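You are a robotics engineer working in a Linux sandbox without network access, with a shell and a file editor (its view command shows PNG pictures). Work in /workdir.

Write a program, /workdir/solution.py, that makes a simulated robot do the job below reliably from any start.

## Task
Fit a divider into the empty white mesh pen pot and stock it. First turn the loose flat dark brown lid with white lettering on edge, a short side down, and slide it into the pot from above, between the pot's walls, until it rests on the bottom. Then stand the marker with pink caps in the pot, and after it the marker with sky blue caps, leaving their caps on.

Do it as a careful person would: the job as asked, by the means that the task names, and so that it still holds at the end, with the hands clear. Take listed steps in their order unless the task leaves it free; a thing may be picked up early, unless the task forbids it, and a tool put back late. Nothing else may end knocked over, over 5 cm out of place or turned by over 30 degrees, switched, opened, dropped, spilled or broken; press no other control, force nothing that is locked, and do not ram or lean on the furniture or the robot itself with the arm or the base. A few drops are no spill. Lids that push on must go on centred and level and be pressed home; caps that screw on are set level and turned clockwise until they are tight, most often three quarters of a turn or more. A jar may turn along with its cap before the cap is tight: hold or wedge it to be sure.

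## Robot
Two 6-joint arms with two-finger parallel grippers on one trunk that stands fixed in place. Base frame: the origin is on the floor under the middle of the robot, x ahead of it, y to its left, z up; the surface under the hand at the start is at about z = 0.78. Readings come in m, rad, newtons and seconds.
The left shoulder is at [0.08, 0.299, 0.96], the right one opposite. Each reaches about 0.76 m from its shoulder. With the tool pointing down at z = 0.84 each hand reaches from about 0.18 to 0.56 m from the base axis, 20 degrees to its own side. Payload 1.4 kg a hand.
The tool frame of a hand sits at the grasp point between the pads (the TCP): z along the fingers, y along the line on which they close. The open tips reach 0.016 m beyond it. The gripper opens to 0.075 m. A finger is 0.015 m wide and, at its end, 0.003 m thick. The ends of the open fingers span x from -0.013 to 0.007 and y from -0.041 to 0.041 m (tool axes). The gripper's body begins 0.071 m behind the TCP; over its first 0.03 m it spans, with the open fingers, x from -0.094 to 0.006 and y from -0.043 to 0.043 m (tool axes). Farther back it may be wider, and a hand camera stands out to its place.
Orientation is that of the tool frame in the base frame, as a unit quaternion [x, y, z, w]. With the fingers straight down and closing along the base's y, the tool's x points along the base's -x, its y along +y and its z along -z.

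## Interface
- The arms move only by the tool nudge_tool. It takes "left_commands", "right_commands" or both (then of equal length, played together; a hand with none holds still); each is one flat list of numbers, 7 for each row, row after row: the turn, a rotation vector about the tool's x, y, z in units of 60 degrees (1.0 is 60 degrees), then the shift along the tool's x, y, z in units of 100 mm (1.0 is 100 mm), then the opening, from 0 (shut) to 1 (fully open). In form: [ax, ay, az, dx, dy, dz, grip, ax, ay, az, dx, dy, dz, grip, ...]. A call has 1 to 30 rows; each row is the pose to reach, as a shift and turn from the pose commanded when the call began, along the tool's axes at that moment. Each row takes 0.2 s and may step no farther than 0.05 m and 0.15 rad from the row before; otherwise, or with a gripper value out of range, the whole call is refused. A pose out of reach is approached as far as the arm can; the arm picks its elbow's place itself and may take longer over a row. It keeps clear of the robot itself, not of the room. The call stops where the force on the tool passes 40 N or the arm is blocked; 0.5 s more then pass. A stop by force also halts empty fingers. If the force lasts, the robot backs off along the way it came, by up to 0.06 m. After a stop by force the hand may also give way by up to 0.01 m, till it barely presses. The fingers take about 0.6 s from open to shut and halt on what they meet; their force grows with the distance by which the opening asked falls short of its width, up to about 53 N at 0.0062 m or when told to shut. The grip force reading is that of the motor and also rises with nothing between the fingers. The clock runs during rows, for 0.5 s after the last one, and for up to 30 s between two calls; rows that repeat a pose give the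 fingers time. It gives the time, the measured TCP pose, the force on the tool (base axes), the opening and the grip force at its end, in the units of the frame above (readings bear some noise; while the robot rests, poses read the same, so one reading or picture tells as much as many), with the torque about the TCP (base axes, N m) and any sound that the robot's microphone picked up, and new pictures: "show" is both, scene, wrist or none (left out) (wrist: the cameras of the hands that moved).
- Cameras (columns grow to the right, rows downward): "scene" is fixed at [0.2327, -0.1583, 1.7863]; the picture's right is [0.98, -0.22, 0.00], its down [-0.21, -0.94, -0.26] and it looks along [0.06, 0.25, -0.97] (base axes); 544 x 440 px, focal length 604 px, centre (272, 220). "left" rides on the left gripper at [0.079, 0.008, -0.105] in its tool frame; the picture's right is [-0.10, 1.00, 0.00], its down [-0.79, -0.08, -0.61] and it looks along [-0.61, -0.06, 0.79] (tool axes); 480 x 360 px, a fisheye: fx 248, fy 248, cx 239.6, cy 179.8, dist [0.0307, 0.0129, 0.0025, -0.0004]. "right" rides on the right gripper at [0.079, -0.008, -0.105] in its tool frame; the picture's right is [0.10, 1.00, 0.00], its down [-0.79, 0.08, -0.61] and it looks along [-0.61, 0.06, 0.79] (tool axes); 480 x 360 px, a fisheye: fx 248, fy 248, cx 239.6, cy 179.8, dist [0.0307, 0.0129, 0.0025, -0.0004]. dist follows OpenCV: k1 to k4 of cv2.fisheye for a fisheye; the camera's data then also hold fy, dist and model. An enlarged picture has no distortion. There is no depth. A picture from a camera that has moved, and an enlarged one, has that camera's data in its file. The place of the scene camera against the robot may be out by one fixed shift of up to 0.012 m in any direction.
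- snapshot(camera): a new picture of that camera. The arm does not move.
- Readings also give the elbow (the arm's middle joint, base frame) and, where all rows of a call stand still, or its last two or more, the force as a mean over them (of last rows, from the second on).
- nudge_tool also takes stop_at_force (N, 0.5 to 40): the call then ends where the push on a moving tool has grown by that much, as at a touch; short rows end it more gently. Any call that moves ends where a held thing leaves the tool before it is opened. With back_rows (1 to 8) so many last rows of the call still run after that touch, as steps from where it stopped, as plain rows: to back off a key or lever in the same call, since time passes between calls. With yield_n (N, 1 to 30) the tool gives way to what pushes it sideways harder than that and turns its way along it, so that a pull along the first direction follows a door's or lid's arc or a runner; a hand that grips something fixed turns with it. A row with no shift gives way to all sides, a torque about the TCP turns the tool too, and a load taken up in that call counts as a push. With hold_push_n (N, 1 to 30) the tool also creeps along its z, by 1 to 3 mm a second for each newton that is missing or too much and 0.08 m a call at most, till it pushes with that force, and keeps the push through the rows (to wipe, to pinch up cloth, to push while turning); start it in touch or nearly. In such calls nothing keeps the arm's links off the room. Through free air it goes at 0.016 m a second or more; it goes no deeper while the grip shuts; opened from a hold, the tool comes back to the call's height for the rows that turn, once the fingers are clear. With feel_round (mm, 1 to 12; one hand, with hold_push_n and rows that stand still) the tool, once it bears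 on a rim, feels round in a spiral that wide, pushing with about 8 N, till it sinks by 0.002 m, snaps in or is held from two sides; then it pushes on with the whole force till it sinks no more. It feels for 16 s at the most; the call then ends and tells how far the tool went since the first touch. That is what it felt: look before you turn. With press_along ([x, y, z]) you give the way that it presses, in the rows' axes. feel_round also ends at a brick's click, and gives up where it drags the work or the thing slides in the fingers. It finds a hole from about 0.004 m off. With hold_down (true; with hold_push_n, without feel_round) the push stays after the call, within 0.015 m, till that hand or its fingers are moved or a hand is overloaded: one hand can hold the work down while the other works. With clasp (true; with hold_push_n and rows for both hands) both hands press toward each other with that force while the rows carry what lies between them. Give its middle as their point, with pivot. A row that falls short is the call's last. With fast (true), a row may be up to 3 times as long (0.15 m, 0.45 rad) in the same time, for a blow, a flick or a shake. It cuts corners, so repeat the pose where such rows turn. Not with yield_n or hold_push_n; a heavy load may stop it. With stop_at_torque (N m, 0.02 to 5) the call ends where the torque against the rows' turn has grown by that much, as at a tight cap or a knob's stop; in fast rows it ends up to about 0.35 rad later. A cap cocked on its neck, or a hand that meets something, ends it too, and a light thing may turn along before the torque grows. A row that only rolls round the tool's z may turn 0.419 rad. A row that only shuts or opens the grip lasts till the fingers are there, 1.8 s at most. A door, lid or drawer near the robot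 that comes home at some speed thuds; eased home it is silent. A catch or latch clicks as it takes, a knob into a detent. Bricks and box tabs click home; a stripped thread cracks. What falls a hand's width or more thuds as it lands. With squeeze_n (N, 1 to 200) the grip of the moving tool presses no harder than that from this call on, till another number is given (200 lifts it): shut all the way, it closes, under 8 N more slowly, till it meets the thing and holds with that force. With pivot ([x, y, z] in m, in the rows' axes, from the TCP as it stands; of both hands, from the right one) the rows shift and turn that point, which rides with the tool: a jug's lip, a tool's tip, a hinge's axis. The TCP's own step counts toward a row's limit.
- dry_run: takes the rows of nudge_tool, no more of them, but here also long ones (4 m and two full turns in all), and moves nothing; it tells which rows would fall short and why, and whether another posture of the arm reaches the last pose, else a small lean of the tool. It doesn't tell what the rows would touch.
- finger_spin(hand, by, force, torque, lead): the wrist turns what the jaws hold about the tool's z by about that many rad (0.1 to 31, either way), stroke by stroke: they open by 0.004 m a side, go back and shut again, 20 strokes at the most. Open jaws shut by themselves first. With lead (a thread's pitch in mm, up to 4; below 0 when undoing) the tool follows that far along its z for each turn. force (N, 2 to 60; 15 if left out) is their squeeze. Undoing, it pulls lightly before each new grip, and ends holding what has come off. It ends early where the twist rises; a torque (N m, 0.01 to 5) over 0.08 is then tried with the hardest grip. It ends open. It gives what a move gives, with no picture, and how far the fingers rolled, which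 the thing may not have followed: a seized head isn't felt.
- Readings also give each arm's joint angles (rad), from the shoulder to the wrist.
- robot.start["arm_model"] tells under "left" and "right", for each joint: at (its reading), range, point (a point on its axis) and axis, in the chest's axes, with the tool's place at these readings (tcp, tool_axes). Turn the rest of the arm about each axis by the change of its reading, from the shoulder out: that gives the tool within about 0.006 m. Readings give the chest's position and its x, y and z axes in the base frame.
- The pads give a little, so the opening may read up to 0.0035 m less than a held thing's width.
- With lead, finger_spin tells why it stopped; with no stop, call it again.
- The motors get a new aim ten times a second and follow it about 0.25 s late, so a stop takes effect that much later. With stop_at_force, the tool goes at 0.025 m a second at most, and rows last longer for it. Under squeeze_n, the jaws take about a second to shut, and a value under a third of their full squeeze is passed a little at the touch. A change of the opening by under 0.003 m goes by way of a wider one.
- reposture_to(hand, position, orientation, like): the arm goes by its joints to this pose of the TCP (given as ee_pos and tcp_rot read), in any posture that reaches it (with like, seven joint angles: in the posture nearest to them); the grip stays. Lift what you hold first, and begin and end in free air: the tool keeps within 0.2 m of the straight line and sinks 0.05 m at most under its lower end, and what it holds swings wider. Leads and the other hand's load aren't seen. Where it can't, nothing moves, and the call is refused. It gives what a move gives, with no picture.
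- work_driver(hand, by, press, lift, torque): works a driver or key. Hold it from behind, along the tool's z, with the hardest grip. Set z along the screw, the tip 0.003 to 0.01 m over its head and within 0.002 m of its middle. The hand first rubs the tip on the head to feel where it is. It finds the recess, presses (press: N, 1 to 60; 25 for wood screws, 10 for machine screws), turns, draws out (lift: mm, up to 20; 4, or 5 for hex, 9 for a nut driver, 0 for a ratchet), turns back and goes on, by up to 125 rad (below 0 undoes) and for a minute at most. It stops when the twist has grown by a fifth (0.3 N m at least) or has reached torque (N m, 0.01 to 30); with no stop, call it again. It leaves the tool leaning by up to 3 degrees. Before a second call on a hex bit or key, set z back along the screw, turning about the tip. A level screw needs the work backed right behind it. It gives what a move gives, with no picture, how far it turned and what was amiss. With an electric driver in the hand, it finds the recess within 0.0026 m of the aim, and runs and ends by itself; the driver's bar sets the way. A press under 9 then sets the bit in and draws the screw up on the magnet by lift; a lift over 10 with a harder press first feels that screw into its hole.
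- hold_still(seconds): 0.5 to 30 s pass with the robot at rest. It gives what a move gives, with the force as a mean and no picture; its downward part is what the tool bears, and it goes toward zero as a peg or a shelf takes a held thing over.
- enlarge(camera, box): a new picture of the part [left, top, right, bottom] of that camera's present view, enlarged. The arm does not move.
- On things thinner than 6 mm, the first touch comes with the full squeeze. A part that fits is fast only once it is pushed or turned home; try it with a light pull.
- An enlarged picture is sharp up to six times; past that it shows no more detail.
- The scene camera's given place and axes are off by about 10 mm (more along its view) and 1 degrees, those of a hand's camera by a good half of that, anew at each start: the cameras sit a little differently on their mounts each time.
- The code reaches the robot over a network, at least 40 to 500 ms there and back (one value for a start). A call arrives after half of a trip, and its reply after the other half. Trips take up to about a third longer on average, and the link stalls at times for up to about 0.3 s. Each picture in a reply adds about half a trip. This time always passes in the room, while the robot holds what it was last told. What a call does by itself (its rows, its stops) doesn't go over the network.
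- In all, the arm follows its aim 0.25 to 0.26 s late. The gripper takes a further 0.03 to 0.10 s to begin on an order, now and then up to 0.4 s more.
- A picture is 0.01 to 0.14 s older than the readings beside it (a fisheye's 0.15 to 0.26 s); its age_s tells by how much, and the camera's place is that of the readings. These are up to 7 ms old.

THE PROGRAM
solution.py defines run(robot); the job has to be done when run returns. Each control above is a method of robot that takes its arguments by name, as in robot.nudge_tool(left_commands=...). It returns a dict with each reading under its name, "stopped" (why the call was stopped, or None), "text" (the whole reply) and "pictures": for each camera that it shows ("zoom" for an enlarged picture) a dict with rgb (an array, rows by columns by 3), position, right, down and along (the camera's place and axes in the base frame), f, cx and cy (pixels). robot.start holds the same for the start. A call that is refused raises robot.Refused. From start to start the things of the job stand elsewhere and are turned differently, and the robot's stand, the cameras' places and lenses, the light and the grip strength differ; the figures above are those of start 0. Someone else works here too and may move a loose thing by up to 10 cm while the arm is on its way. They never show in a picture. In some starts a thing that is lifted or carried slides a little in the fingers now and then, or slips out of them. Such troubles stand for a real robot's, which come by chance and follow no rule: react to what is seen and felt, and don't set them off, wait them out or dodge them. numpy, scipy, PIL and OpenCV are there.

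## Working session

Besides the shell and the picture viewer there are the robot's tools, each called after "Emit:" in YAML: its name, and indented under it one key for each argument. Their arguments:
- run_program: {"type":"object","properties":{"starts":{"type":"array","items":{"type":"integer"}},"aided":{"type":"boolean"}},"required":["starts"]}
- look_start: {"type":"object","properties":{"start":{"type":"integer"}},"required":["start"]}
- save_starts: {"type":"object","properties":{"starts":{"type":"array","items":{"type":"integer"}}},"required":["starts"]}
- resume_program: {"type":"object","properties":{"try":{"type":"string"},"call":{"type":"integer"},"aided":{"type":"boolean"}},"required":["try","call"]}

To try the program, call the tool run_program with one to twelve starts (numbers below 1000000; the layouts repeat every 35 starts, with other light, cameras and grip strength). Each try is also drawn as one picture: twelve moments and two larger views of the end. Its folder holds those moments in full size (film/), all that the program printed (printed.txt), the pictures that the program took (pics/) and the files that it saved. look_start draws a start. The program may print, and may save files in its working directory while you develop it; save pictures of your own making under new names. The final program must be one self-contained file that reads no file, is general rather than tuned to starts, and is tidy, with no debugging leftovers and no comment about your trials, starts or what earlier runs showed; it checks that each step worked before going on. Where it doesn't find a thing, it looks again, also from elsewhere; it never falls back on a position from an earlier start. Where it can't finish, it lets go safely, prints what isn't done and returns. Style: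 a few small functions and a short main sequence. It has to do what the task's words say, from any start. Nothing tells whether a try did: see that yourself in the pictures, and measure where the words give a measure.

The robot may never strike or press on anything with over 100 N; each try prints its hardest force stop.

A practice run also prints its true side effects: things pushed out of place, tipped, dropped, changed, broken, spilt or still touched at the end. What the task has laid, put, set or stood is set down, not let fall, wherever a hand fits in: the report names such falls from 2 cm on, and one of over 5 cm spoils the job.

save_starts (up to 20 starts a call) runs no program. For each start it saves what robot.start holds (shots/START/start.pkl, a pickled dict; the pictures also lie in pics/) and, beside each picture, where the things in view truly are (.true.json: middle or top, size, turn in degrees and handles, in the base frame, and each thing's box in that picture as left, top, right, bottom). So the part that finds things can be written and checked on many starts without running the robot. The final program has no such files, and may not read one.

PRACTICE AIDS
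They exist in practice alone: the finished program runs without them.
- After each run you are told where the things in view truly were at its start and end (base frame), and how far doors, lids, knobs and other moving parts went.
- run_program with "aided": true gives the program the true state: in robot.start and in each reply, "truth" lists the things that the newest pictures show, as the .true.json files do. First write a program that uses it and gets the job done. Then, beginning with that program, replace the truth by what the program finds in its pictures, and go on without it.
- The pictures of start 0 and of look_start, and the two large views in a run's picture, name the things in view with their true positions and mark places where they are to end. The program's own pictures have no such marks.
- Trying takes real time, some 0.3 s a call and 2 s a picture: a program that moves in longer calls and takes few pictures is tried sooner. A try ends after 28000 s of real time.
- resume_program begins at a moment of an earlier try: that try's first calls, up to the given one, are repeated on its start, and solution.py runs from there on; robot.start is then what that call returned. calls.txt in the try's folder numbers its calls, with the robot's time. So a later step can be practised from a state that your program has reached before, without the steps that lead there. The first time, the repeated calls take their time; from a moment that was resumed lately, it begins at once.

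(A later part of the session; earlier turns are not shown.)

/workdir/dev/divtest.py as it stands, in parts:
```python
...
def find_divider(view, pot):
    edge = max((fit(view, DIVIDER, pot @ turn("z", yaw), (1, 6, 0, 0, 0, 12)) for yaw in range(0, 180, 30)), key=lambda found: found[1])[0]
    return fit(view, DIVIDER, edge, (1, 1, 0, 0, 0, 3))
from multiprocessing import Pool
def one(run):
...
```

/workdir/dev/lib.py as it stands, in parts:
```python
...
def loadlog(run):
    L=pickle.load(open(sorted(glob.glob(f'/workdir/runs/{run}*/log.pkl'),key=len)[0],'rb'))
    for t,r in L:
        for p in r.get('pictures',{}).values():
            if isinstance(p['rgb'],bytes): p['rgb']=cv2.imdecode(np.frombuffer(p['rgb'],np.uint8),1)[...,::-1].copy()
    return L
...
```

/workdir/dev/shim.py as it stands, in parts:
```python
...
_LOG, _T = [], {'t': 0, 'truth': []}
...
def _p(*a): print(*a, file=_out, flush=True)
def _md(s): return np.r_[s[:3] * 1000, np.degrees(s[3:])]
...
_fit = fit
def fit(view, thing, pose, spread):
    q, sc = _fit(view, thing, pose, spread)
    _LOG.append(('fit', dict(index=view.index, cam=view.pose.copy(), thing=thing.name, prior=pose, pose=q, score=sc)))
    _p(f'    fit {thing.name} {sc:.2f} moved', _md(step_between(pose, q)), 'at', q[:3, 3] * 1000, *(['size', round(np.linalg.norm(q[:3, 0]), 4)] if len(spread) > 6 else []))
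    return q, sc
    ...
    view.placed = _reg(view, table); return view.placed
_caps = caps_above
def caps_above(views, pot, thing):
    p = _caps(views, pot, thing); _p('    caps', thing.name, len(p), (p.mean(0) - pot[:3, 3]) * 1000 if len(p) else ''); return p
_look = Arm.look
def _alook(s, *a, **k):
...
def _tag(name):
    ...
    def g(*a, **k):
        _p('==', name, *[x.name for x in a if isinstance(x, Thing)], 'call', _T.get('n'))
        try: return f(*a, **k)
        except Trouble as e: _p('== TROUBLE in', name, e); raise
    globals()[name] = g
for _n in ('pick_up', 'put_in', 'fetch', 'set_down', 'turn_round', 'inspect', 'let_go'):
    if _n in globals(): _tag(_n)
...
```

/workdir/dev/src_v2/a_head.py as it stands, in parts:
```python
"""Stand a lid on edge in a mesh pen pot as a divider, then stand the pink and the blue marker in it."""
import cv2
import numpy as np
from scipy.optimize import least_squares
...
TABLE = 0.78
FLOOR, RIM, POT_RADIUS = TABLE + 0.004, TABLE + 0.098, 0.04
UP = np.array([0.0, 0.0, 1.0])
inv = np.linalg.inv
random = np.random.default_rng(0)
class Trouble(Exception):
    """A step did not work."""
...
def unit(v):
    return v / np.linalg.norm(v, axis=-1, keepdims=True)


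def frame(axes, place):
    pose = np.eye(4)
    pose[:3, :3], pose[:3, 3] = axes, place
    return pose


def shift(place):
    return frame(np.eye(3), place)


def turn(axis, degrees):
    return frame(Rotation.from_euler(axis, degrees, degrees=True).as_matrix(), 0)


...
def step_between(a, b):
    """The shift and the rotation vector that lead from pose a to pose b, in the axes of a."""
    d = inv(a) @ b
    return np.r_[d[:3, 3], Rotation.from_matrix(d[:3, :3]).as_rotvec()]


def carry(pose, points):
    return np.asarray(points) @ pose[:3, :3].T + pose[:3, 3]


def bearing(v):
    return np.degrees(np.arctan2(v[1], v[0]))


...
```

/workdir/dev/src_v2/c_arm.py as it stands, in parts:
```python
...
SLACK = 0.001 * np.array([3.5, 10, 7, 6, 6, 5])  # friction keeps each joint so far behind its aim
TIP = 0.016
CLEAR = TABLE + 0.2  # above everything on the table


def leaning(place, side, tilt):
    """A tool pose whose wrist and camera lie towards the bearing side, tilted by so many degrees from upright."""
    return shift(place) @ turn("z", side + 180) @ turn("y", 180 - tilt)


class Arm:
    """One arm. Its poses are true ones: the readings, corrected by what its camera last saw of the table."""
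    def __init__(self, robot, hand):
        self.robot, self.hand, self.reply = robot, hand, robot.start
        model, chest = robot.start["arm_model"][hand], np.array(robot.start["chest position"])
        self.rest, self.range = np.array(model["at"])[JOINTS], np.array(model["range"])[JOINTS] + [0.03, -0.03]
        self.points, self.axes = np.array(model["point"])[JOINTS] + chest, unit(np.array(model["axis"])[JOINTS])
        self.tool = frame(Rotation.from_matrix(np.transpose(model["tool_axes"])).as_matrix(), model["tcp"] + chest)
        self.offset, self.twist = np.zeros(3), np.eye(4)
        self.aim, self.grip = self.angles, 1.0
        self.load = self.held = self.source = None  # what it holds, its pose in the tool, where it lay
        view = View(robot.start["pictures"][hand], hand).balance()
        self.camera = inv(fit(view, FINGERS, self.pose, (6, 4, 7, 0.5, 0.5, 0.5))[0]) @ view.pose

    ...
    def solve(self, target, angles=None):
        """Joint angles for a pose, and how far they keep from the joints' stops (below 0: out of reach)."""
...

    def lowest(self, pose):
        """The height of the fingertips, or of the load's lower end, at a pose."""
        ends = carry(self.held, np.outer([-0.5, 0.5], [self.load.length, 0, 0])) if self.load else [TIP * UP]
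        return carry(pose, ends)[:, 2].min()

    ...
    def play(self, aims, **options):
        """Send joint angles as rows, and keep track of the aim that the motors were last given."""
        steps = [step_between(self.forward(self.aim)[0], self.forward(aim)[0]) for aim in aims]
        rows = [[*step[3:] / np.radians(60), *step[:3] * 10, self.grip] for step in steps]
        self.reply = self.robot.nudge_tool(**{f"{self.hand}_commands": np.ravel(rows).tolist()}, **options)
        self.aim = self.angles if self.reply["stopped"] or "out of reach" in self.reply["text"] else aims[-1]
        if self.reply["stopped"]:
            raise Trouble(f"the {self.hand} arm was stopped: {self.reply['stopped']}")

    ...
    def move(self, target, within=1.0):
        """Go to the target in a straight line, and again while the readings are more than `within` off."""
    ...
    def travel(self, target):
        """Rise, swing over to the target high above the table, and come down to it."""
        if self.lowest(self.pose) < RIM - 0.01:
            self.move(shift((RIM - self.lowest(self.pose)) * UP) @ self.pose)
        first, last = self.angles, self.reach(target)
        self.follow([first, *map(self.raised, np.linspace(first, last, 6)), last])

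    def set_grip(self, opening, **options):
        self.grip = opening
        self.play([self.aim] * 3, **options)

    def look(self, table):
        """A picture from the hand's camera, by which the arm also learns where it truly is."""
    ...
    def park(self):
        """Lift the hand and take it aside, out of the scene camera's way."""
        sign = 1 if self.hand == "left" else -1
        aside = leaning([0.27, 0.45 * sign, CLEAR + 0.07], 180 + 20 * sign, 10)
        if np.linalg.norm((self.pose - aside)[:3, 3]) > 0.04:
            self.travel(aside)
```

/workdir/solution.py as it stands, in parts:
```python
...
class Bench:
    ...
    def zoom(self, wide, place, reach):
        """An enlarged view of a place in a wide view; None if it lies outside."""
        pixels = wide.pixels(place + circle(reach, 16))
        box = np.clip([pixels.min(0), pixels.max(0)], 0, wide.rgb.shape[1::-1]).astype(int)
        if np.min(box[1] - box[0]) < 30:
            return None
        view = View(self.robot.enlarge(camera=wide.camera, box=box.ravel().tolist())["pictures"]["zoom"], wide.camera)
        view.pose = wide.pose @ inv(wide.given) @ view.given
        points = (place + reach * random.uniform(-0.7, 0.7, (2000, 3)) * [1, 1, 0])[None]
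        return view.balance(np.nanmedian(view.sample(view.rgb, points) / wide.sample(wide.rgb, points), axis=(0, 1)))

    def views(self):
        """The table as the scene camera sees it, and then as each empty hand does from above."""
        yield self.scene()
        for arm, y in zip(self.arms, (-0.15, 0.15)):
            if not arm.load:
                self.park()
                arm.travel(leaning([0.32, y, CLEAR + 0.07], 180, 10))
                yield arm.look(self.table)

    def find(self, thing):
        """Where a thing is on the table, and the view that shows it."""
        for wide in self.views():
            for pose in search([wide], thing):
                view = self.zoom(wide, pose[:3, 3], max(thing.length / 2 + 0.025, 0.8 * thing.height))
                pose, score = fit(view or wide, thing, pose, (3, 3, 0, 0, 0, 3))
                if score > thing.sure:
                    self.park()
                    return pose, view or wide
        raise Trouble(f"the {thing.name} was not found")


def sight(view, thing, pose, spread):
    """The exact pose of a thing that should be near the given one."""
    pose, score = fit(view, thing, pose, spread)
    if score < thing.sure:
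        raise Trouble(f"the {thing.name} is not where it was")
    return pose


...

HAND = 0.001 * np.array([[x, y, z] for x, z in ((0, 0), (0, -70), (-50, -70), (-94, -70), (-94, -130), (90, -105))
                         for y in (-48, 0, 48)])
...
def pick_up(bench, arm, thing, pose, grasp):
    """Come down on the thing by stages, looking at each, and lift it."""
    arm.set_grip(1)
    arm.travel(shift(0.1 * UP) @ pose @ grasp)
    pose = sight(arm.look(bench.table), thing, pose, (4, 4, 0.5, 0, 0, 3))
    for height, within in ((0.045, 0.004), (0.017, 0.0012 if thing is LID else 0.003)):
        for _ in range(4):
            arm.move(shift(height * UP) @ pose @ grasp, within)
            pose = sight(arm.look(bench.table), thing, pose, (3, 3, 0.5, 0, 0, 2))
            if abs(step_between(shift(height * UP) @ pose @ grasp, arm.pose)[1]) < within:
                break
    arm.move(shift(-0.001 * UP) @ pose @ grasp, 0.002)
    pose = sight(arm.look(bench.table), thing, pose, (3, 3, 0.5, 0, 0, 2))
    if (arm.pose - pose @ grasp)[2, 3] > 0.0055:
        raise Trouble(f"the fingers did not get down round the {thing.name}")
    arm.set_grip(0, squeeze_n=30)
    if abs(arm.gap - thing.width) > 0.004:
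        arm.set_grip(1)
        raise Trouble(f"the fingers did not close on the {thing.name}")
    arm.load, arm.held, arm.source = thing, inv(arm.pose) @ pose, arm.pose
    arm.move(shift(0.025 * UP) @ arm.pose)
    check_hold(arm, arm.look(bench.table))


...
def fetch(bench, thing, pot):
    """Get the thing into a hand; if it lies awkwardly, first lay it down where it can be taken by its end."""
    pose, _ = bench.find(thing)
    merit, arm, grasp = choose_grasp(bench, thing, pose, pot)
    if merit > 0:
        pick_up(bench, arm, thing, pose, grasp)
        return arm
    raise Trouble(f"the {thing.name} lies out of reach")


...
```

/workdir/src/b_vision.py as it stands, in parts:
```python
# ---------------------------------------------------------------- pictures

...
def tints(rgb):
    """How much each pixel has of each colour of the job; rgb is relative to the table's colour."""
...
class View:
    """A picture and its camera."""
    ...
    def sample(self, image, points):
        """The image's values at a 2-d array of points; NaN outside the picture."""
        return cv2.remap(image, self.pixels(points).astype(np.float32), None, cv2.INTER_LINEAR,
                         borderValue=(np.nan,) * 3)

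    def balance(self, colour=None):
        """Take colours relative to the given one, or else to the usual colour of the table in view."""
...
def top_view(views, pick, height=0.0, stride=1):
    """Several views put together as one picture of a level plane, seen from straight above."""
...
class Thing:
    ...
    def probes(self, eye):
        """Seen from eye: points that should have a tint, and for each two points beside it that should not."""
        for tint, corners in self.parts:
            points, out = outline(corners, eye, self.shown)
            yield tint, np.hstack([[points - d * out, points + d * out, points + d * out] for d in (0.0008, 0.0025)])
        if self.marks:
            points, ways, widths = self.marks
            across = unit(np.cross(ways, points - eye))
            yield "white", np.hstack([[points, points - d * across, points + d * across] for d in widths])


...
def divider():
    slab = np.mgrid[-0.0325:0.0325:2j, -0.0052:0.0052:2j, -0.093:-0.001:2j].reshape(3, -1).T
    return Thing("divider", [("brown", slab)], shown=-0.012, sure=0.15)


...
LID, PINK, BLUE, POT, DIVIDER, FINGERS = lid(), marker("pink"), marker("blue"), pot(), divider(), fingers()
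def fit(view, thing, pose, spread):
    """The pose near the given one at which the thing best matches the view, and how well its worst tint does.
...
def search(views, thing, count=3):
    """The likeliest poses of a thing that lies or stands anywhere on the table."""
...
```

View /tmp/m.png

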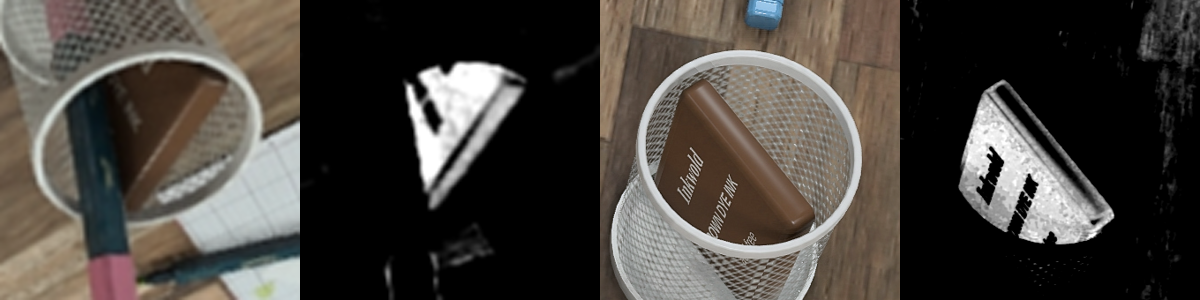

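```bash
cd /workdir && python - <<'EOF'
p='src/b_vision.py'; s=open(p).read()
s=s.replace('''            yield tint, np.hstack([[points - d * out, points + d * out, points + d * out] for d in (0.0008, 0.0025)])
''','''            yield tint, np.hstack([[points + k * out for k in (-d, d, d + 0.003)] for d in (0.0008, 0.0025)])
''')
open(p,'w').write(s)
p='dev/divtest.py'; s=open(p).read()
a=s.index('    edge = max('); b=s.index('from multi')
s=s[:a]+'''    rough = [fit(view, DIVIDER, pot @ turn("z", yaw), (0, 6, 0, 0, 0, 6))[0] for yaw in range(0, 180, 15)]
    return max((fit(view, DIVIDER, edge, (1, 1, 0, 0, 0, 2)) for edge in rough), key=lambda found: found[1])
'''+s[b:]
s=s.replace('Pool(8)','Pool(2)')
open(p,'w').write(s)
EOF
time python dev/divtest.py $(for n in 3 7 8 10 11 12; do echo 011_start$n; done) 2>&1 | tail -14 | cut -c1-230
```

```text
start3 [S empty 0.00] S0.69(33,-5/-7) W0.59(34,-7/-7) S0.75(33,-2/-3) W0.58(34,-3/-3) S0.59(34,2/0)
start7 [S empty 0.00] [W empty 0.11] S0.71(43,-0/1) W0.63(44,-0/1) S0.66(43,-0/1) W0.53(44,-0/1) S0.59(43,-7/-6)
start8 [S empty 0.00] S0.67(40,-5/-5) W0.53(40,-6/-5) S0.67(39,-5/-8) W0.54(41,-6/-8) S0.68(41,-6/-6) W0.54(43,-7/-6) S0.67(42,-6/-7) W0.52(44,-7/-7) S0.66(38,-6/-6) S0.67(38,-6/-6) S0.68(38,-6/-6)
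start10 [S empty 0.00] S0.61(42,2/1) W0.66(43,-0/1) S0.62(42,2/1) W0.65(43,-1/1) S0.41(42,4/4)
start11 [S empty 0.00] [W empty 0.60] S0.55(46,-0/-1) W0.66(47,-1/-1) S0.43(46,-7/0) W0.53(47,0/0) S0.42(44,-8/-1)
start12 [S empty 0.02] S0.81(30,-1/-0) W0.65(29,-1/-0) S0.79(31,7/8) W0.50(29,6/8) S0.53(39,2/2)
real	0m36.757s
user	1m5.464s
sys	0m1.222s
```

```bash
cd /workdir && python - <<'EOF'
p='src/b_vision.py'; s=open(p).read()
s=s.replace('shown=-0.012, sure=0.15)','shown=-0.012, sure=0.3)')
open(p,'w').write(s)
p='src/c_arm.py'; s=open(p).read()
s=s.replace('''        self.load = self.held = self.source = None  # what it holds, its pose in the tool, where it lay
''','''        self.load = self.held = None  # what it holds, and that thing's pose in the tool
''')
s=s.replace('''        if self.reply["stopped"]:
''','''        if self.load and self.gap < self.load.width - 0.006:
            lost, self.load = self.load, None
            raise Trouble(f"the {lost.name} slipped out of the fingers")
        if self.reply["stopped"]:
''')
s=s.replace('''            self.travel(aside)
''','''            self.travel(aside)
        if self.grip < 1 and not self.load:
            self.set_grip(1)
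''')
s=s.replace('''    def lowest(self, pose):''','''    def facing(self, pose):
        """A level frame at this pose's place, with its x towards the shoulder."""
        return shift(pose[:3, 3]) @ turn("z", bearing(self.points[0] - pose[:3, 3]))

    def lowest(self, pose):''')
s=s.replace('''def leaning(place, side, tilt):
    """A tool pose whose wrist and camera lie towards the bearing side, tilted by so many degrees from upright."""
    return shift(place) @ turn("z", side + 180) @ turn("y", 180 - tilt)
''','''def leaning(place, tilt, side=0):
    """A tool pose that is tilted by so many degrees from upright, with wrist and camera towards the bearing side."""
    return shift(place) @ turn("z", side + 180) @ turn("y", 180 - tilt)
''')
s=s.replace('leaning([0.27, 0.45 * sign, CLEAR + 0.07], 180 + 20 * sign, 10)','leaning([0.27, 0.45 * sign, CLEAR + 0.07], 10, 180 + 20 * sign)')
open(p,'w').write(s)
EOF
cat > src/d_job.py <<'EOF'
# ---------------------------------------------------------------- the workplace

class Bench:
    """The arms, the scene camera, the pot, and a map of the table in whose frame everything is measured."""

    def __init__(self, robot):
        self.robot, self.arms = robot, [Arm(robot, "right"), Arm(robot, "left")]
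        self.scene_error, self.pot = np.eye(4), None
        self.park()
        scene = self.scene()
        tiles = [self.zoom(scene, [x, y, TABLE], 0.16) for x in (0.66, 0.38) for y in (-0.3, 0.3, 0)]
        self.tiles = [scene] + [tile for tile in tiles if tile]
        self.table = top_view(self.tiles, lambda view: view.rgb)

    def calibrate(self):
        """Put the map to scale: the size of the lid's lettering tells how far away the scene camera is."""
        pose, view = self.find(LID)
        if view.camera == "scene":
            size = np.linalg.norm(fit(view, LID, pose, (1, 1, 0, 0, 0, 0.5, 2.5))[0][:3, 0])
            self.scene_error = shift((view.pose - pose)[:3, 3] * (1 / size - 1))
            for tile in self.tiles:
                tile.pose = self.scene_error @ tile.given
            self.table = top_view(self.tiles, lambda view: view.rgb)

    @property
    def holder(self):
        return next((arm for arm in self.arms if arm.load), None)

    def park(self):
        for arm in self.arms:
            arm.park()

    def scene(self):
        view = View(self.robot.snapshot(camera="scene")["pictures"]["scene"], "scene")
        view.pose = self.scene_error @ view.given
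        return view.balance()

    def zoom(self, wide, place, reach):
        """An enlarged view of a place in a wide view; None if it lies outside."""
        points = place + reach * unit(random.normal(size=(1, 2000, 3))) * [1, 1, 0.5]
        pixels = wide.pixels(points[0])
        box = np.clip([pixels.min(0), pixels.max(0)], 0, wide.rgb.shape[1::-1]).astype(int)
        if np.min(box[1] - box[0]) < 30:
            return None
        view = View(self.robot.enlarge(camera=wide.camera, box=box.ravel().tolist())["pictures"]["zoom"], wide.camera)
        view.pose = wide.pose @ inv(wide.given) @ view.given
        ratios = (view.sample(view.rgb, points) + 1) / (wide.sample(wide.rgb, points) + 0.01)
        return view.balance(np.nanmedian(ratios[0], axis=0))

    def views(self):
        """The table as the scene camera sees it, and then as each empty hand does from above."""
        self.park()
        yield self.scene()
        for arm, y in zip(self.arms, (-0.15, 0.15)):
            if not arm.load:
                self.park()
                arm.travel(leaning([0.32, y, CLEAR + 0.07], 10, 180))
                yield arm.look(self.table)

    def find(self, thing):
        """Where a thing is on the table, and the view that shows it."""
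        for wide in self.views():
            for pose in search([wide], thing):
                view = self.zoom(wide, pose[:3, 3], max(thing.length / 2 + 0.025, 0.85 * thing.height)) or wide
                pose, score = fit(view, thing, pose, (3, 3, 0, 0, 0, 3 * (thing is not POT)))
                if score > thing.sure:
                    self.park()
                    return pose, view
        raise Trouble(f"the {thing.name} was not found")

    def post(self, arm):
        """Take an empty hand to where it sees the pot, and what is above it, from the side."""
        arm.travel(arm.facing(self.pot) @ leaning([0.125, 0, 0.12], 45))

    def watch(self, arm):
        """A wide and a close view of the pot from that hand, by which the pot's place is brought up to date."""
        wide = arm.look(self.table)
        close = self.zoom(wide, self.pot[:3, 3], 0.06) or wide
        self.pot = sight(close, POT, self.pot, (3, 3, 0, 0, 0, 0))
        return wide, close


def sight(view, thing, pose, spread):
    """The exact pose of a thing that should be near the given one."""
    pose, score = fit(view, thing, pose, spread)
    if score < thing.sure:
        raise Trouble(f"the {thing.name} is not where it was")
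    return pose


# ---------------------------------------------------------------- picking up and putting down

HAND = 0.001 * np.array([[x, y, z] for x, z in ((0, -70), (-50, -70), (-94, -70), (-94, -130), (90, -105))
                         for y in (-48, 0, 48)])


def opening_for(thing):
    return min((thing.width + 0.025) / OPEN, 1)


def grasp_on(thing, end, hold, tilt):
    """The tool in the thing's axes: the tips on the table, `hold` from the middle, the wrist leaning outwards."""
    tips = [hold, 0, 0.009 * abs(np.sin(np.radians(tilt))) - thing.height]
    return turn("z", end) @ shift(tips) @ turn("y", 180 + tilt) @ shift(-TIP * UP)


def approach(thing, grasp, height):
    """The tool on its way down to a grasp: behind the lid's end, as the open fingers barely clear its sides."""
    return shift([0.026 * (thing is LID) * np.sign(grasp[0, 3]), 0, height]) @ grasp


def ease(bench, arm, thing, pose, grasp):
    """How well an arm gets to a thing on the table, for its joints and for the pot; below 0 it does not."""
    tools = [pose @ grasp, pose @ approach(thing, grasp, 0.11)]
    hand = np.r_[HAND, np.outer([-1, 1], [0, opening_for(thing) * OPEN / 2 + 0.01, 0])]
    room = min(np.hypot(*carry(inv(bench.pot) @ tool, hand).T[:2]).min() for tool in tools) - POT_RADIUS - 0.012
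    return min(10 * room, *(arm.solve(tool)[1] for tool in tools))


def choose_grasp(bench, thing, pose, holds, tilts):
    """The ease, the arm and the grasp of the easiest of these ways to take a thing."""
    grasps = [grasp_on(thing, *way) for way in product((0, 180), holds, tilts)]
    return max(((ease(bench, arm, thing, pose, grasp), arm, grasp) for arm, grasp in product(bench.arms, grasps)),
               key=itemgetter(0))


def pick_up(bench, arm, thing, pose, grasp):
    """Come down to the thing by stages, looking at each, and take hold of it."""
    arm.set_grip(opening_for(thing))
    arm.travel(pose @ approach(thing, grasp, 0.1))
    pose = sight(arm.look(bench.table), thing, pose, (4, 4, 0.5, 0, 0, 3))
    for height, within in ((0.045, 0.004), (0.008, 0.0015)):
        for _ in range(4):
            arm.move(pose @ approach(thing, grasp, height), within)
            pose = sight(arm.look(bench.table), thing, pose, (3, 3, 0.5, 0, 0, 2))
            if abs(step_between(pose @ approach(thing, grasp, height), arm.pose)[1]) < within:
                break
    for height in (0.004, -0.0025):
        arm.move(pose @ shift(height * UP) @ grasp)
    pose = sight(arm.look(bench.table), thing, pose, (3, 3, 0.5, 0, 0, 2))
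    if np.linalg.norm((arm.pose - pose @ grasp)[:3, 3]) > 0.007:
        raise Trouble(f"the fingers did not get down round the {thing.name}")
    arm.set_grip(0, squeeze_n=30)
    if abs(arm.gap - thing.width) > 0.004:
        arm.set_grip(opening_for(thing))
        raise Trouble(f"the fingers did not close on the {thing.name}")
    arm.load, arm.held = thing, inv(arm.pose) @ pose


def free_spot(bench, arm):
    """A pose on a bare part of the table at which the load can be laid down and is then easy to take."""
    thing, view = arm.load, next(bench.views())
    patch = np.mgrid[-1:1:30j, -1:1:15j, :1].T[0] * [thing.length / 2 + 0.02, thing.width / 2 + 0.03, 0]

    def merit(pose):
        bare = np.mean(np.abs(np.log(view.sample(view.rgb, carry(pose, patch)) + 0.03)).max(-1) < 0.7)
        return min(10 * (bare - 0.96), ease(bench, arm, thing, pose, inv(arm.held)),
                   choose_grasp(bench, thing, pose, [thing.hold], [TILT])[0])

    spots = product((0.37, 0.42, 0.47), np.arange(-0.28, 0.3, 0.07), (90, 270))
    return max((shift([x, y, TABLE + thing.height]) @ turn("z", yaw) for x, y, yaw in spots), key=merit)


def put_down(bench):
    """Lay the load on the table and let go."""
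    arm = bench.holder
    tool = free_spot(bench, arm) @ inv(arm.held)
    arm.travel(shift(0.1 * UP) @ tool)
    for height in (0.04, 0):
        arm.look(bench.table)
        arm.move(shift(height * UP) @ tool, 0.004)
    thing, arm.load = arm.load, None
    arm.set_grip(opening_for(thing))


def fetch(bench, thing):
    """Get the thing into a hand by one end; if it lies awkwardly for that, first lay it somewhere better."""
    for _ in range(2):
        pose, _ = bench.find(thing)
        merit, arm, grasp = choose_grasp(bench, thing, pose, [thing.hold], [TILT])
        if merit > 0:
            return pick_up(bench, arm, thing, pose, grasp)
        merit, arm, grasp = choose_grasp(bench, thing, pose, [thing.hold, thing.length / 2 - 0.013], [-25, 0, 15, 35])
        if merit < 0:
            break
        pick_up(bench, arm, thing, pose, grasp)
        put_down(bench)
    raise Trouble(f"the {thing.name} lies out of reach")


# ---------------------------------------------------------------- putting in

# The load's lower end, stage by stage: depth under the rim, shift to the side, roll. The lid goes in corner first.
DEEP = [(0.022, 0, 0), (0.055, 0, 0), (RIM - FLOOR + 0.002, 0, 0)]
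LID_STAGES = [(-0.018, -0.004, -12), (-0.003, -0.004, -12), (0.001, 0.0028, -12), (0.012, 0.0008, -12), *DEEP]
MARKER_STAGES = [(-0.014, 0, 0), (0.006, 0, 0), *DEEP]


def upright(arm, foot):
    """The tool pose that stands the load along the z of the frame foot, the wrist towards its x, the tips clear."""
    flip = turn("z", 0 if inv(arm.held)[0, 3] > 0 else 180)
    pose = foot @ turn("z", 180) @ turn("y", -90) @ shift([arm.load.length / 2, 0, 0]) @ flip @ inv(arm.held)
    return shift(max(RIM + 0.002 - carry(pose, [0.004, 0, TIP])[2], 0) * UP) @ pose


def check_hold(arm, own, side):
    """See how the load now sits in the fingers; a marker's slant only shows from the side."""
    pose = arm.pose @ arm.held
    if arm.load is LID:
        pose = sight(own, LID, pose, (5, 1.5, 4, 1.5, 4, 1.5))
    else:
        pose = fit(own, arm.load, pose, (0, 2, 0, 0, 0, 1.5))[0]
        pose = fit(side, arm.load, pose, (6, 0, 6, 0, 4, 0))[0]
    arm.held = inv(arm.pose) @ pose


def find_divider(view, pot):
    """The pose of the lid's upper edge as measured from the pot's mouth, its y pointing ahead."""
    rough = [fit(view, DIVIDER, pot @ turn("z", yaw), (0, 6, 0, 0, 0, 6))[0] for yaw in range(-165, 0, 15)]
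    edge, score = max((fit(view, DIVIDER, edge, (1, 1, 0, 0, 0, 2)) for edge in rough), key=itemgetter(1))
    if score < DIVIDER.sure:
        raise Trouble("the lid is not to be seen in the pot")
    return inv(pot) @ edge


def compartment(edge, facing, way):
    """The way into the pot's far (1) or near (-1) half: leaning along the divider, away from the hand."""
    middle = edge[:3, 1] * (edge[:3, 3] @ edge[:3, 1] + way * (POT_RADIUS + 0.004)) / 2
    askew = edge[:3, :3].T @ facing[:3, :3]
    return frame(edge[:3, :3], facing[:3, 3] + middle) @ turn("y", -6 * np.sign(askew[0, 0])) @ frame(askew, 0)


def line_up(bench, arm, watcher, foot):
    """Bring the load's lower end to a place above the pot, correcting by what both hands see."""
    for _ in range(4):
        arm.move(upright(arm, foot), 0.002)
        check_hold(arm, arm.look(bench.table), bench.watch(watcher)[0])
        if np.hypot(*(arm.pose @ inv(upright(arm, foot)) @ foot - foot)[:2, 3]) < 0.0022:
            break


def lower(bench, arm, foot):
    """Take the load on to the next stage, and see that it got there."""
    arm.move(upright(arm, foot), 0.005)
    if foot[2, 3] < RIM - 0.02:
        arm.look(bench.table)
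    if (arm.pose - upright(arm, foot))[2, 3] > 0.009:
        raise Trouble(f"the {arm.load.name} did not go into the pot")


def put_in(bench):
    """Turn the load on end, lower it into the pot while the other hand watches, and let go at the bottom."""
    arm, thing = bench.holder, bench.holder.load
    watcher = next(other for other in bench.arms if other is not arm)
    arm.travel(upright(arm, arm.facing(bench.pot) @ shift(0.09 * UP)))
    own = arm.look(bench.table)
    watcher.offset = arm.offset
    bench.post(watcher)
    wide, close = bench.watch(watcher)
    check_hold(arm, own, wide)
    way_in, stages = arm.facing(bench.pot), LID_STAGES
    if thing is not LID:
        way_in, stages = compartment(find_divider(close, bench.pot), way_in, 1 if thing is PINK else -1), MARKER_STAGES
        arm.move(upright(arm, way_in @ shift(0.075 * UP)))
    feet = [way_in @ shift([0, aside, -depth]) @ turn("x", roll) for depth, aside, roll in stages]
    line_up(bench, arm, watcher, feet[0])
    for foot in feet[1:]:
        lower(bench, arm, foot)
    arm.load = None
    arm.set_grip(min(opening_for(thing), 1))
    arm.move(arm.pose @ shift(-0.07 * UP))


def stands_in_pot(bench, thing):
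    """Whether two cameras agree that the lid's edge is level with the rim, or that a marker's cap is above it."""
    bench.pot, far = bench.find(POT)
    pot = bench.pot
    bench.post(bench.arms[0])
    wide, close = bench.watch(bench.arms[0])
    if thing is LID:
        return np.abs(step_between(find_divider(far, pot), find_divider(close, bench.pot))[[1, 5]]) @ [100, 3] < 1
    above = pot[:3, 3] + np.mgrid[-0.08:0.08:0.003, -0.08:0.08:0.003, 0.02:0.07:0.003].reshape(3, 54, -1).T
    caps = [view.sample(view.tints[thing.parts[-1][0]], above) > 0.3 for view in (far, wide)]
    return np.sum(np.all(caps, axis=0)) > 40


# ---------------------------------------------------------------- the job

def attempt(step, bench, *arguments):
    """What a step returns; None if it does not work."""
    try:
        return step(bench, *arguments)
    except (Trouble, bench.robot.Refused) as trouble:
        print(trouble)


def bring_in(bench, thing):
    bench.pot, _ = bench.find(POT)
    if not bench.holder:
        fetch(bench, thing)
    put_in(bench)


def stock(bench, thing):
    """Try until the thing is seen standing in the pot; every other try begins with a fresh grip."""
    for count in range(8):
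        attempt(bring_in, bench, thing)
        if not bench.holder and attempt(stands_in_pot, bench, thing):
            return True
        if bench.holder and count % 2:
            attempt(put_down, bench)
    return False


def run(robot):
    bench, to_do = Bench(robot), [LID, PINK, BLUE]
    attempt(Bench.calibrate, bench)
    while to_do and stock(bench, to_do[0]):
        to_do.pop(0)
    attempt(Bench.park, bench)
    print("not in the pot: " + ", ".join(thing.name for thing in to_do) if to_do else "done")
EOF
python - <<'EOF'
p='/workdir/src/a_head.py'; s=open(p).read()
s=s.replace('import cv2\n','from itertools import product\nfrom operator import itemgetter\n\nimport cv2\n')
open(p,'w').write(s)
p='/workdir/src/c_arm.py'; s=open(p).read()
s=s.replace('TIP = 0.016\n','TIP, OPEN = 0.016, 0.075  # the fingertips beyond the grasp point, and their widest gap\n')
open(p,'w').write(s)
p='/workdir/src/d_job.py'; s=open(p).read()
s=s.replace('HAND = 0.001','TILT = 30  # of the tool as it takes a thing; with the thing on end, the hand is then above the table and the pot\nHAND = 0.001')
s=s.replace('arm.set_grip(min(opening_for(thing), 1))\n    arm.move','arm.set_grip(opening_for(thing))\n    arm.move')
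open(p,'w').write(s)
p='/workdir/dev/shim.py'; s=open(p).read()
a=s.index('_caps = caps_above'); b=s.index('_look = Arm.look')
s=s[:a]+'''_fd = find_divider
def find_divider(view, pot):
    _T['mute'] = []
    try: e = _fd(view, pot); _p(f'    divider #{view.index} {max(_T["mute"])[0]:.2f}', _md(step_between(np.eye(4), e))); _LOG.append(('fit', dict(index=view.index, cam=view.pose.copy(), thing='divider', prior=pot, pose=pot @ e, score=max(_T['mute'])[0]))); return e
    except Trouble: _p(f'    divider #{view.index} NONE {max(_T["mute"])[0]:.2f}'); raise
    finally: _T['mute'] = None
'''+s[b:]
s=s.replace('''    q, sc = _fit(view, thing, pose, spread)
''','''    q, sc = _fit(view, thing, pose, spread)
    if _T.get('mute') is not None: _T['mute'].append((sc if spread[0] else 0,)); return q, sc
''')
s=s.replace("f'    fit {thing.name} {sc:.2f} moved'","f'    fit {thing.name} #{view.index} {sc:.2f} moved'")
s=s.replace('''        try: return f(*a, **k)
''','''        try:
            r = f(*a, **k)
            if name in ('stands_in_pot', 'free_spot'): _p('   ->', r if name[0] == 's' else (r[:3, 3] * 1000, bearing(r[:3, 0])))
            return r
''')
s=s.replace("('pick_up', 'put_in', 'fetch', 'set_down', 'turn_round', 'inspect', 'let_go')","('pick_up', 'put_in', 'fetch', 'put_down', 'free_spot', 'stands_in_pot')")
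open(p,'w').write(s)
EOF
./build.sh; cat > /tmp/reach.py <<'EOF'
exec(open('/workdir/dev/lib.py').read())
L=loadlog('011_start12')
class R: start=L[0][1]
class B: arms=[Arm(R,'right'),Arm(R,'left')]
a=B.arms[0]; o=''
for d in (0.28,0.34,0.4,0.46,0.52,0.58,0.64,0.7):
    p=a.points[0]+d*np.array([0.8,0.6,0]); p[2]=RIM
    o+=f'{a.solve(a.facing(shift(p))@leaning([0.125,0,0.12],45))[1]:6.2f}'
print('post',o)
rng=np.random.default_rng(1); t0=time.time()
for th in (LID,PINK):
    n=[0,0,0]; bad=[]
    for k in range(150):
        B.pot=shift([rng.uniform(.37,.51),rng.uniform(-.06,.06),RIM])
        while 1:
            pose=shift([rng.uniform(.28,.56),rng.uniform(-.3,.3),TABLE+th.height])@turn('z',rng.uniform(0,180))
            pts=carry(inv(B.pot)@pose,np.mgrid[-.5:.5:15j,-.5:.5:7j,:1].reshape(3,-1).T*[th.length,th.width,0])
            if np.hypot(*pts.T[:2]).min()>0.04: break
        if choose_grasp(B,th,pose,[th.hold],[30])[0]>0: n[0]+=1
        elif choose_grasp(B,th,pose,[th.hold,th.length/2-.013],[-25,0,15,35])[0]>0: n[1]+=1
        else: n[2]+=1; bad.append((int(pose[0,3]*100),int(pose[1,3]*100),int(bearing(pose[:3,0])),'d',int(np.hypot(*(pose-B.pot)[:2,3])*1000)))
    print(th.name,n,bad[:10])
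print(time.time()-t0)
EOF
python /tmp/reach.py
```

```text
866 solution.py
post   0.44  0.63  0.72  0.87  1.06  1.04  0.98  0.83
lid [71, 63, 16] [(49, 6, 165, 'd', 123), (55, 16, 142, 'd', 208), (55, -5, 53, 'd', 78), (51, 6, 145, 'd', 92), (35, -14, 51, 'd', 156), (54, -9, 135, 'd', 115), (55, -2, 150, 'd', 172), (43, 7, 45, 'd', 104), (55, -19, 110, 'd', 220), (46, 3, 156, 'd', 93)]
pink marker [73, 59, 18] [(45, 1, 101, 'd', 67), (54, 19, 81, 'd', 199), (52, 3, 132, 'd', 132), (41, 10, 142, 'd', 122), (46, 3, 133, 'd', 89), (54, 3, 162, 'd', 122), (31, -12, 60, 'd', 123), (36, -2, 63, 'd', 61), (55, 8, 70, 'd', 118), (54, 15, 67, 'd', 245)]
68.73083281517029
```

Emit:
run_program:
  starts: [4,8,9]
  aided: true

```text
start 4: the program ran to its end; ended at 496 s after 189 calls; force stops 0; side effects: none; picture: runs/012_start4/film.png
truly, at the start (base frame, m): brown ink pad lid middle [0.45, -0.15, 0.786], turned -90.0 degrees; pen pot top [0.513, 0.017, 0.784], turned -178.0 degrees; pink marker middle [0.42, 0.165, 0.787], turned 0.0 degrees; sky blue marker middle [0.51, 0.185, 0.787], turned 0.0 degrees; pink brush tip cap middle [0.42, 0.212, 0.787], turned 0.0 degrees; pink fine tip cap middle [0.42, 0.088, 0.787], turned 180.0 degrees; sky blue fine tip cap middle [0.51, 0.108, 0.787], turned 180.0 degrees; sky blue brush tip cap middle [0.51, 0.232, 0.787], turned 0.0 degrees; pen pot middle [0.513, 0.017, 0.829], turned -178.0 degrees; dotted embossing plate middle [0.625, -0.525, 0.783], turned -88.0 degrees; green card strip middle [0.64, -0.36, 0.78]
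truly, at the end (base frame, m): brown ink pad lid middle [0.516, 0.013, 0.831], turned 29.0 degrees; pen pot top [0.516, 0.012, 0.784], turned -179.0 degrees; pink marker middle [0.54, 0.0, 0.875], turned -116.0 degrees; sky blue marker middle [0.516, -0.014, 0.873], turned -134.0 degrees; stamp scrubber middle [0.625, 0.49, 0.786], turned -88.0 degrees; dotted embossing plate middle [0.625, -0.525, 0.783], turned -88.0 degrees; green card strip middle [0.64, -0.36, 0.78]
truly, parts that move: spray button slides from 0 (shut) to 6 (open) mm: -0 at the start, -0 to -0 on the way, -0 at the end; square punch ram slides from 0 (shut) to 8 (open) mm: -0 at the start, -0 to -0 on the way, -0 at the end
done

start 8: the program ran to its end; ended at 1048 s after 345 calls; force stops 0; side effects: pen pot was pushed out of place; picture: runs/012_start8/film.png
truly, at the start (base frame, m): brown ink pad lid middle [0.4, -0.1, 0.786], turned -90.0 degrees; pen pot top [0.421, 0.054, 0.784], turned -9.0 degrees; pink marker middle [0.37, 0.215, 0.787], turned 0.0 degrees; sky blue marker middle [0.46, 0.235, 0.787], turned 0.0 degrees; pink brush tip cap middle [0.37, 0.262, 0.787], turned 0.0 degrees; pink fine tip cap middle [0.37, 0.138, 0.787], turned 180.0 degrees; sky blue brush tip cap middle [0.46, 0.282, 0.787], turned 0.0 degrees; sky blue fine tip cap middle [0.46, 0.158, 0.787], turned 180.0 degrees; pen pot middle [0.421, 0.054, 0.829], turned -9.0 degrees; dotted embossing plate middle [0.575, -0.475, 0.783], turned -88.0 degrees; dark green fine tip cap middle [0.609, 0.322, 0.787], turned 54.0 degrees; green card strip middle [0.59, -0.31, 0.78]; turtle card strip middle [0.642, 0.125, 0.784]; dark green marker middle [0.672, 0.278, 0.787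], turned -126.0 degrees; grid paper pad middle [0.646, 0.092, 0.782], turned -92.0 degrees; light green marker middle [0.626, 0.004, 0.79], turned 157.0 degrees
truly, at the end (base frame, m): brown ink pad lid middle [0.48, 0.017, 0.831], turned 43.0 degrees; pen pot top [0.477, 0.014, 0.784], turned -13.0 degrees; pink marker middle [0.49, -0.01, 0.876], turned -128.0 degrees; sky blue marker middle [0.475, -0.006, 0.876], turned -128.0 degrees; dotted embossing plate middle [0.575, -0.475, 0.783], turned -88.0 degrees; green card strip middle [0.59, -0.31, 0.78]; dark green fine tip cap middle [0.609, 0.322, 0.787], turned 54.0 degrees
truly, parts that move: spray button slides from 0 (shut) to 6 (open) mm: -0 at the start, -0 to -0 on the way, -0 at the end; square punch ram slides from 0 (shut) to 8 (open) mm: -0 at the start, -0 to -0 on the way, -0 at the end
the lid was not found
the lid was not found
the blue marker did not go into the pot
the blue marker did not go into the pot
done

start 9: the program ran to its end; ended at 512 s after 178 calls; force stops 0; side effects: none; picture: runs/012_start9/film.png
truly, at the start (base frame, m): brown ink pad lid middle [0.45, -0.15, 0.786], turned -90.0 degrees; pen pot top [0.47, -0.017, 0.784], turned 1.0 degrees; pink marker middle [0.42, 0.165, 0.787], turned 0.0 degrees; sky blue marker middle [0.51, 0.185, 0.787], turned 0.0 degrees; pink brush tip cap middle [0.42, 0.212, 0.787], turned 0.0 degrees; pink fine tip cap middle [0.42, 0.088, 0.787], turned 180.0 degrees; pen pot middle [0.47, -0.017, 0.829], turned 1.0 degrees; sky blue fine tip cap middle [0.51, 0.108, 0.787], turned 180.0 degrees; sky blue brush tip cap middle [0.51, 0.232, 0.787], turned 0.0 degrees; dotted embossing plate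 middle [0.625, -0.525, 0.783], turned -88.0 degrees; green card strip middle [0.64, -0.36, 0.78]; dark green fine tip cap middle [0.659, 0.272, 0.787], turned 54.0 degrees; turtle card strip middle [0.692, 0.075, 0.784]
truly, at the end (base frame, m): brown ink pad lid middle [0.471, -0.02, 0.831], turned -153.0 degrees; pen pot top [0.472, -0.018, 0.784], turned 2.0 degrees; pink marker middle [0.492, -0.036, 0.873], turned -121.0 degrees; sky blue marker middle [0.464, -0.044, 0.876], turned -129.0 degrees; pencil middle [0.4, 0.65, 0.784], turned -90.0 degrees; pencil middle [0.45, 0.65, 0.784], turned -90.0 degrees; sky blue brush tip cap middle [0.473, -0.057, 0.92], turned -129.0 degrees; stamp scrubber middle [0.625, 0.49, 0.786], turned -88.0 degrees
truly, parts that move: spray button slides from 0 (shut) to 6 (open) mm: -0 at the start, -0 to -0 on the way, -0 at the end; square punch lever turns from 0 (shut) to 20 (open) degrees: -0 at the start, -0 to -0 on the way, -0 at the end; square punch ram slides from 0 (shut) to 8 (open) mm: -0 at the start, -0 to -0 on the way, -0 at the end
done
```

```bash
cd /workdir && sed 's/ \+/ /g; s/\[ /[/g' runs/012_start8/dbg.txt | sed -n '1,/== put_in/p' | grep -v "TRUE \(pink\|sky\)" | cut -c1-140 | head -40; grep -n "==\|TRUE pen" runs/012_start8/dbg.txt | cut -c1-90 | tail -42
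```

```text
 fit fingers #0 0.59 moved [3.5 -3.9 5.3 0.3 0.2 -0.4] at [289.6 -417.3 967.6]
 fit fingers #0 0.58 moved [-6.1 0.6 2.6 -0.3 -0. 0.3] at [331.8 224. 972.4]
 fit lid #14 0.87 moved [0.7 -1. 0. 0. 0. 0.5] at [377. -110.7 785.7]
 fit lid #14 0.93 moved [-0. 0.1 0. 0. 0. 0.2] at [377.1 -110.7 785.7] size 0.9793
 fit pot #18 0.45 moved [0.9 -0.2 0. 0. 0. 0. ] at [396.9 43.8 878. ]
== fetch lid call 14
 fit lid #21 0.93 moved [0.8 -0.7 0. 0. 0. 0.9] at [377.3 -110.8 785.7]
== pick_up lid call 16
 look #27 call 21 right True corr [-21.1 -13.1 2.7] [0.4 -1.7 -0.3] tcp [356.5 -191.3 902.2] gap 0.0751
 TRUE brown ink pad lid [0.4, -0.1, 0.786] yaw -90.0 tilt 0 [0.78, 0.791]
 TRUE pen pot [0.421, 0.054, 0.829] yaw -9.0 tilt 0 [0.78, 0.878]
 fit lid #27 0.80 moved [0.2 -0. -0. 0. 0. -0.2] at [377.2 -110.9 785.7]
 move right t=52.0 calls 1 left [-2.1 -1.6 -1.8] [0.5 -0.4 -0.1] F [-2.7, -0.6, 0.5]
 look #31 call 23 right True corr [-0.4 -1.1 -0.1] [-0.2 0.1 0.2] tcp [375.6 -181.6 841.4] gap 0.0751
 fit lid #31 0.85 moved [-0. -0.1 -0. 0. 0. -0.1] at [377.2 -110.9 785.7]
 move right t=56.9 calls 1 left [-0.4 0.6 -0.1] [-0.1 -0.1 0.1] F [0.1, -0.1, 1.5]
 look #35 call 25 right True corr [-0.1 0.1 -0.2] [-0.1 -0. -0.1] tcp [377.2 -178.2 806. ] gap 0.0751
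 fit lid #35 0.87 moved [-0. -0. 0. 0. 0. 0.1] at [377.1 -110.9 785.7]
 move right t=61.0 calls 1 left [-2.5 -1.1 -1.4] [0.3 -0.1 0.3] F [-3.6, -1.0, 2.2]
 move right t=62.2 calls 1 left [-1.4 -0.7 5.1] [0.3 0.4 0.3] F [-6.8, -3.4, 7.3]
 look #40 call 28 right True corr [-0.3 -0.6 -0.1] [0. 0.1 0.1] tcp [375.9 -154.2 800.8] gap 0.0746
 fit lid #40 0.88 moved [-0. -0. -0. 0. 0. -0.1] at [377.1 -110.9 785.7]
== put_in call 29
6:== fetch lid call 14
8:== pick_up lid call 16
13:      TRUE pen pot [0.421, 0.054, 0.829] yaw -9.0 tilt 0 [0.78, 0.878]
25:== put_in call 29
46:      TRUE pen pot [0.422, 0.052, 0.829] yaw -8.0 tilt 0 [0.78, 0.878]
53:      TRUE pen pot [0.422, 0.053, 0.829] yaw -9.0 tilt 0 [0.78, 0.878]
55:== stands_in_pot lid call 54
59:      TRUE pen pot [0.422, 0.054, 0.829] yaw -9.0 tilt 0 [0.78, 0.878]
65:== fetch lid call 68
77:== TROUBLE in fetch the lid was not found
78:== stands_in_pot lid call 86
86:== fetch lid call 98
98:== TROUBLE in fetch the lid was not found
99:== stands_in_pot lid call 116
107:== fetch pink marker call 128
109:== pick_up pink marker call 130
122:== put_in call 143
159:== stands_in_pot pink marker call 172
164:      TRUE pen pot [0.422, 0.053, 0.829] yaw -9.0 tilt 0 [0.78, 0.878]
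168:== fetch blue marker call 188
170:== pick_up blue marker call 190
183:== put_in call 204
222:      TRUE pen pot [0.452, 0.032, 0.829] yaw -13.0 tilt 0 [0.78, 0.878]
223:== TROUBLE in put_in the blue marker did not go into the pot
226:== put_in call 240
259:      TRUE pen pot [0.477, 0.014, 0.829] yaw -13.0 tilt 0 [0.78, 0.878]
260:== TROUBLE in put_in the blue marker did not go into the pot
261:== put_down call 263
262:== free_spot call 263
275:== fetch blue marker call 285
277:== pick_up blue marker call 287
294:== put_in call 304
331:== stands_in_pot blue marker call 332
```

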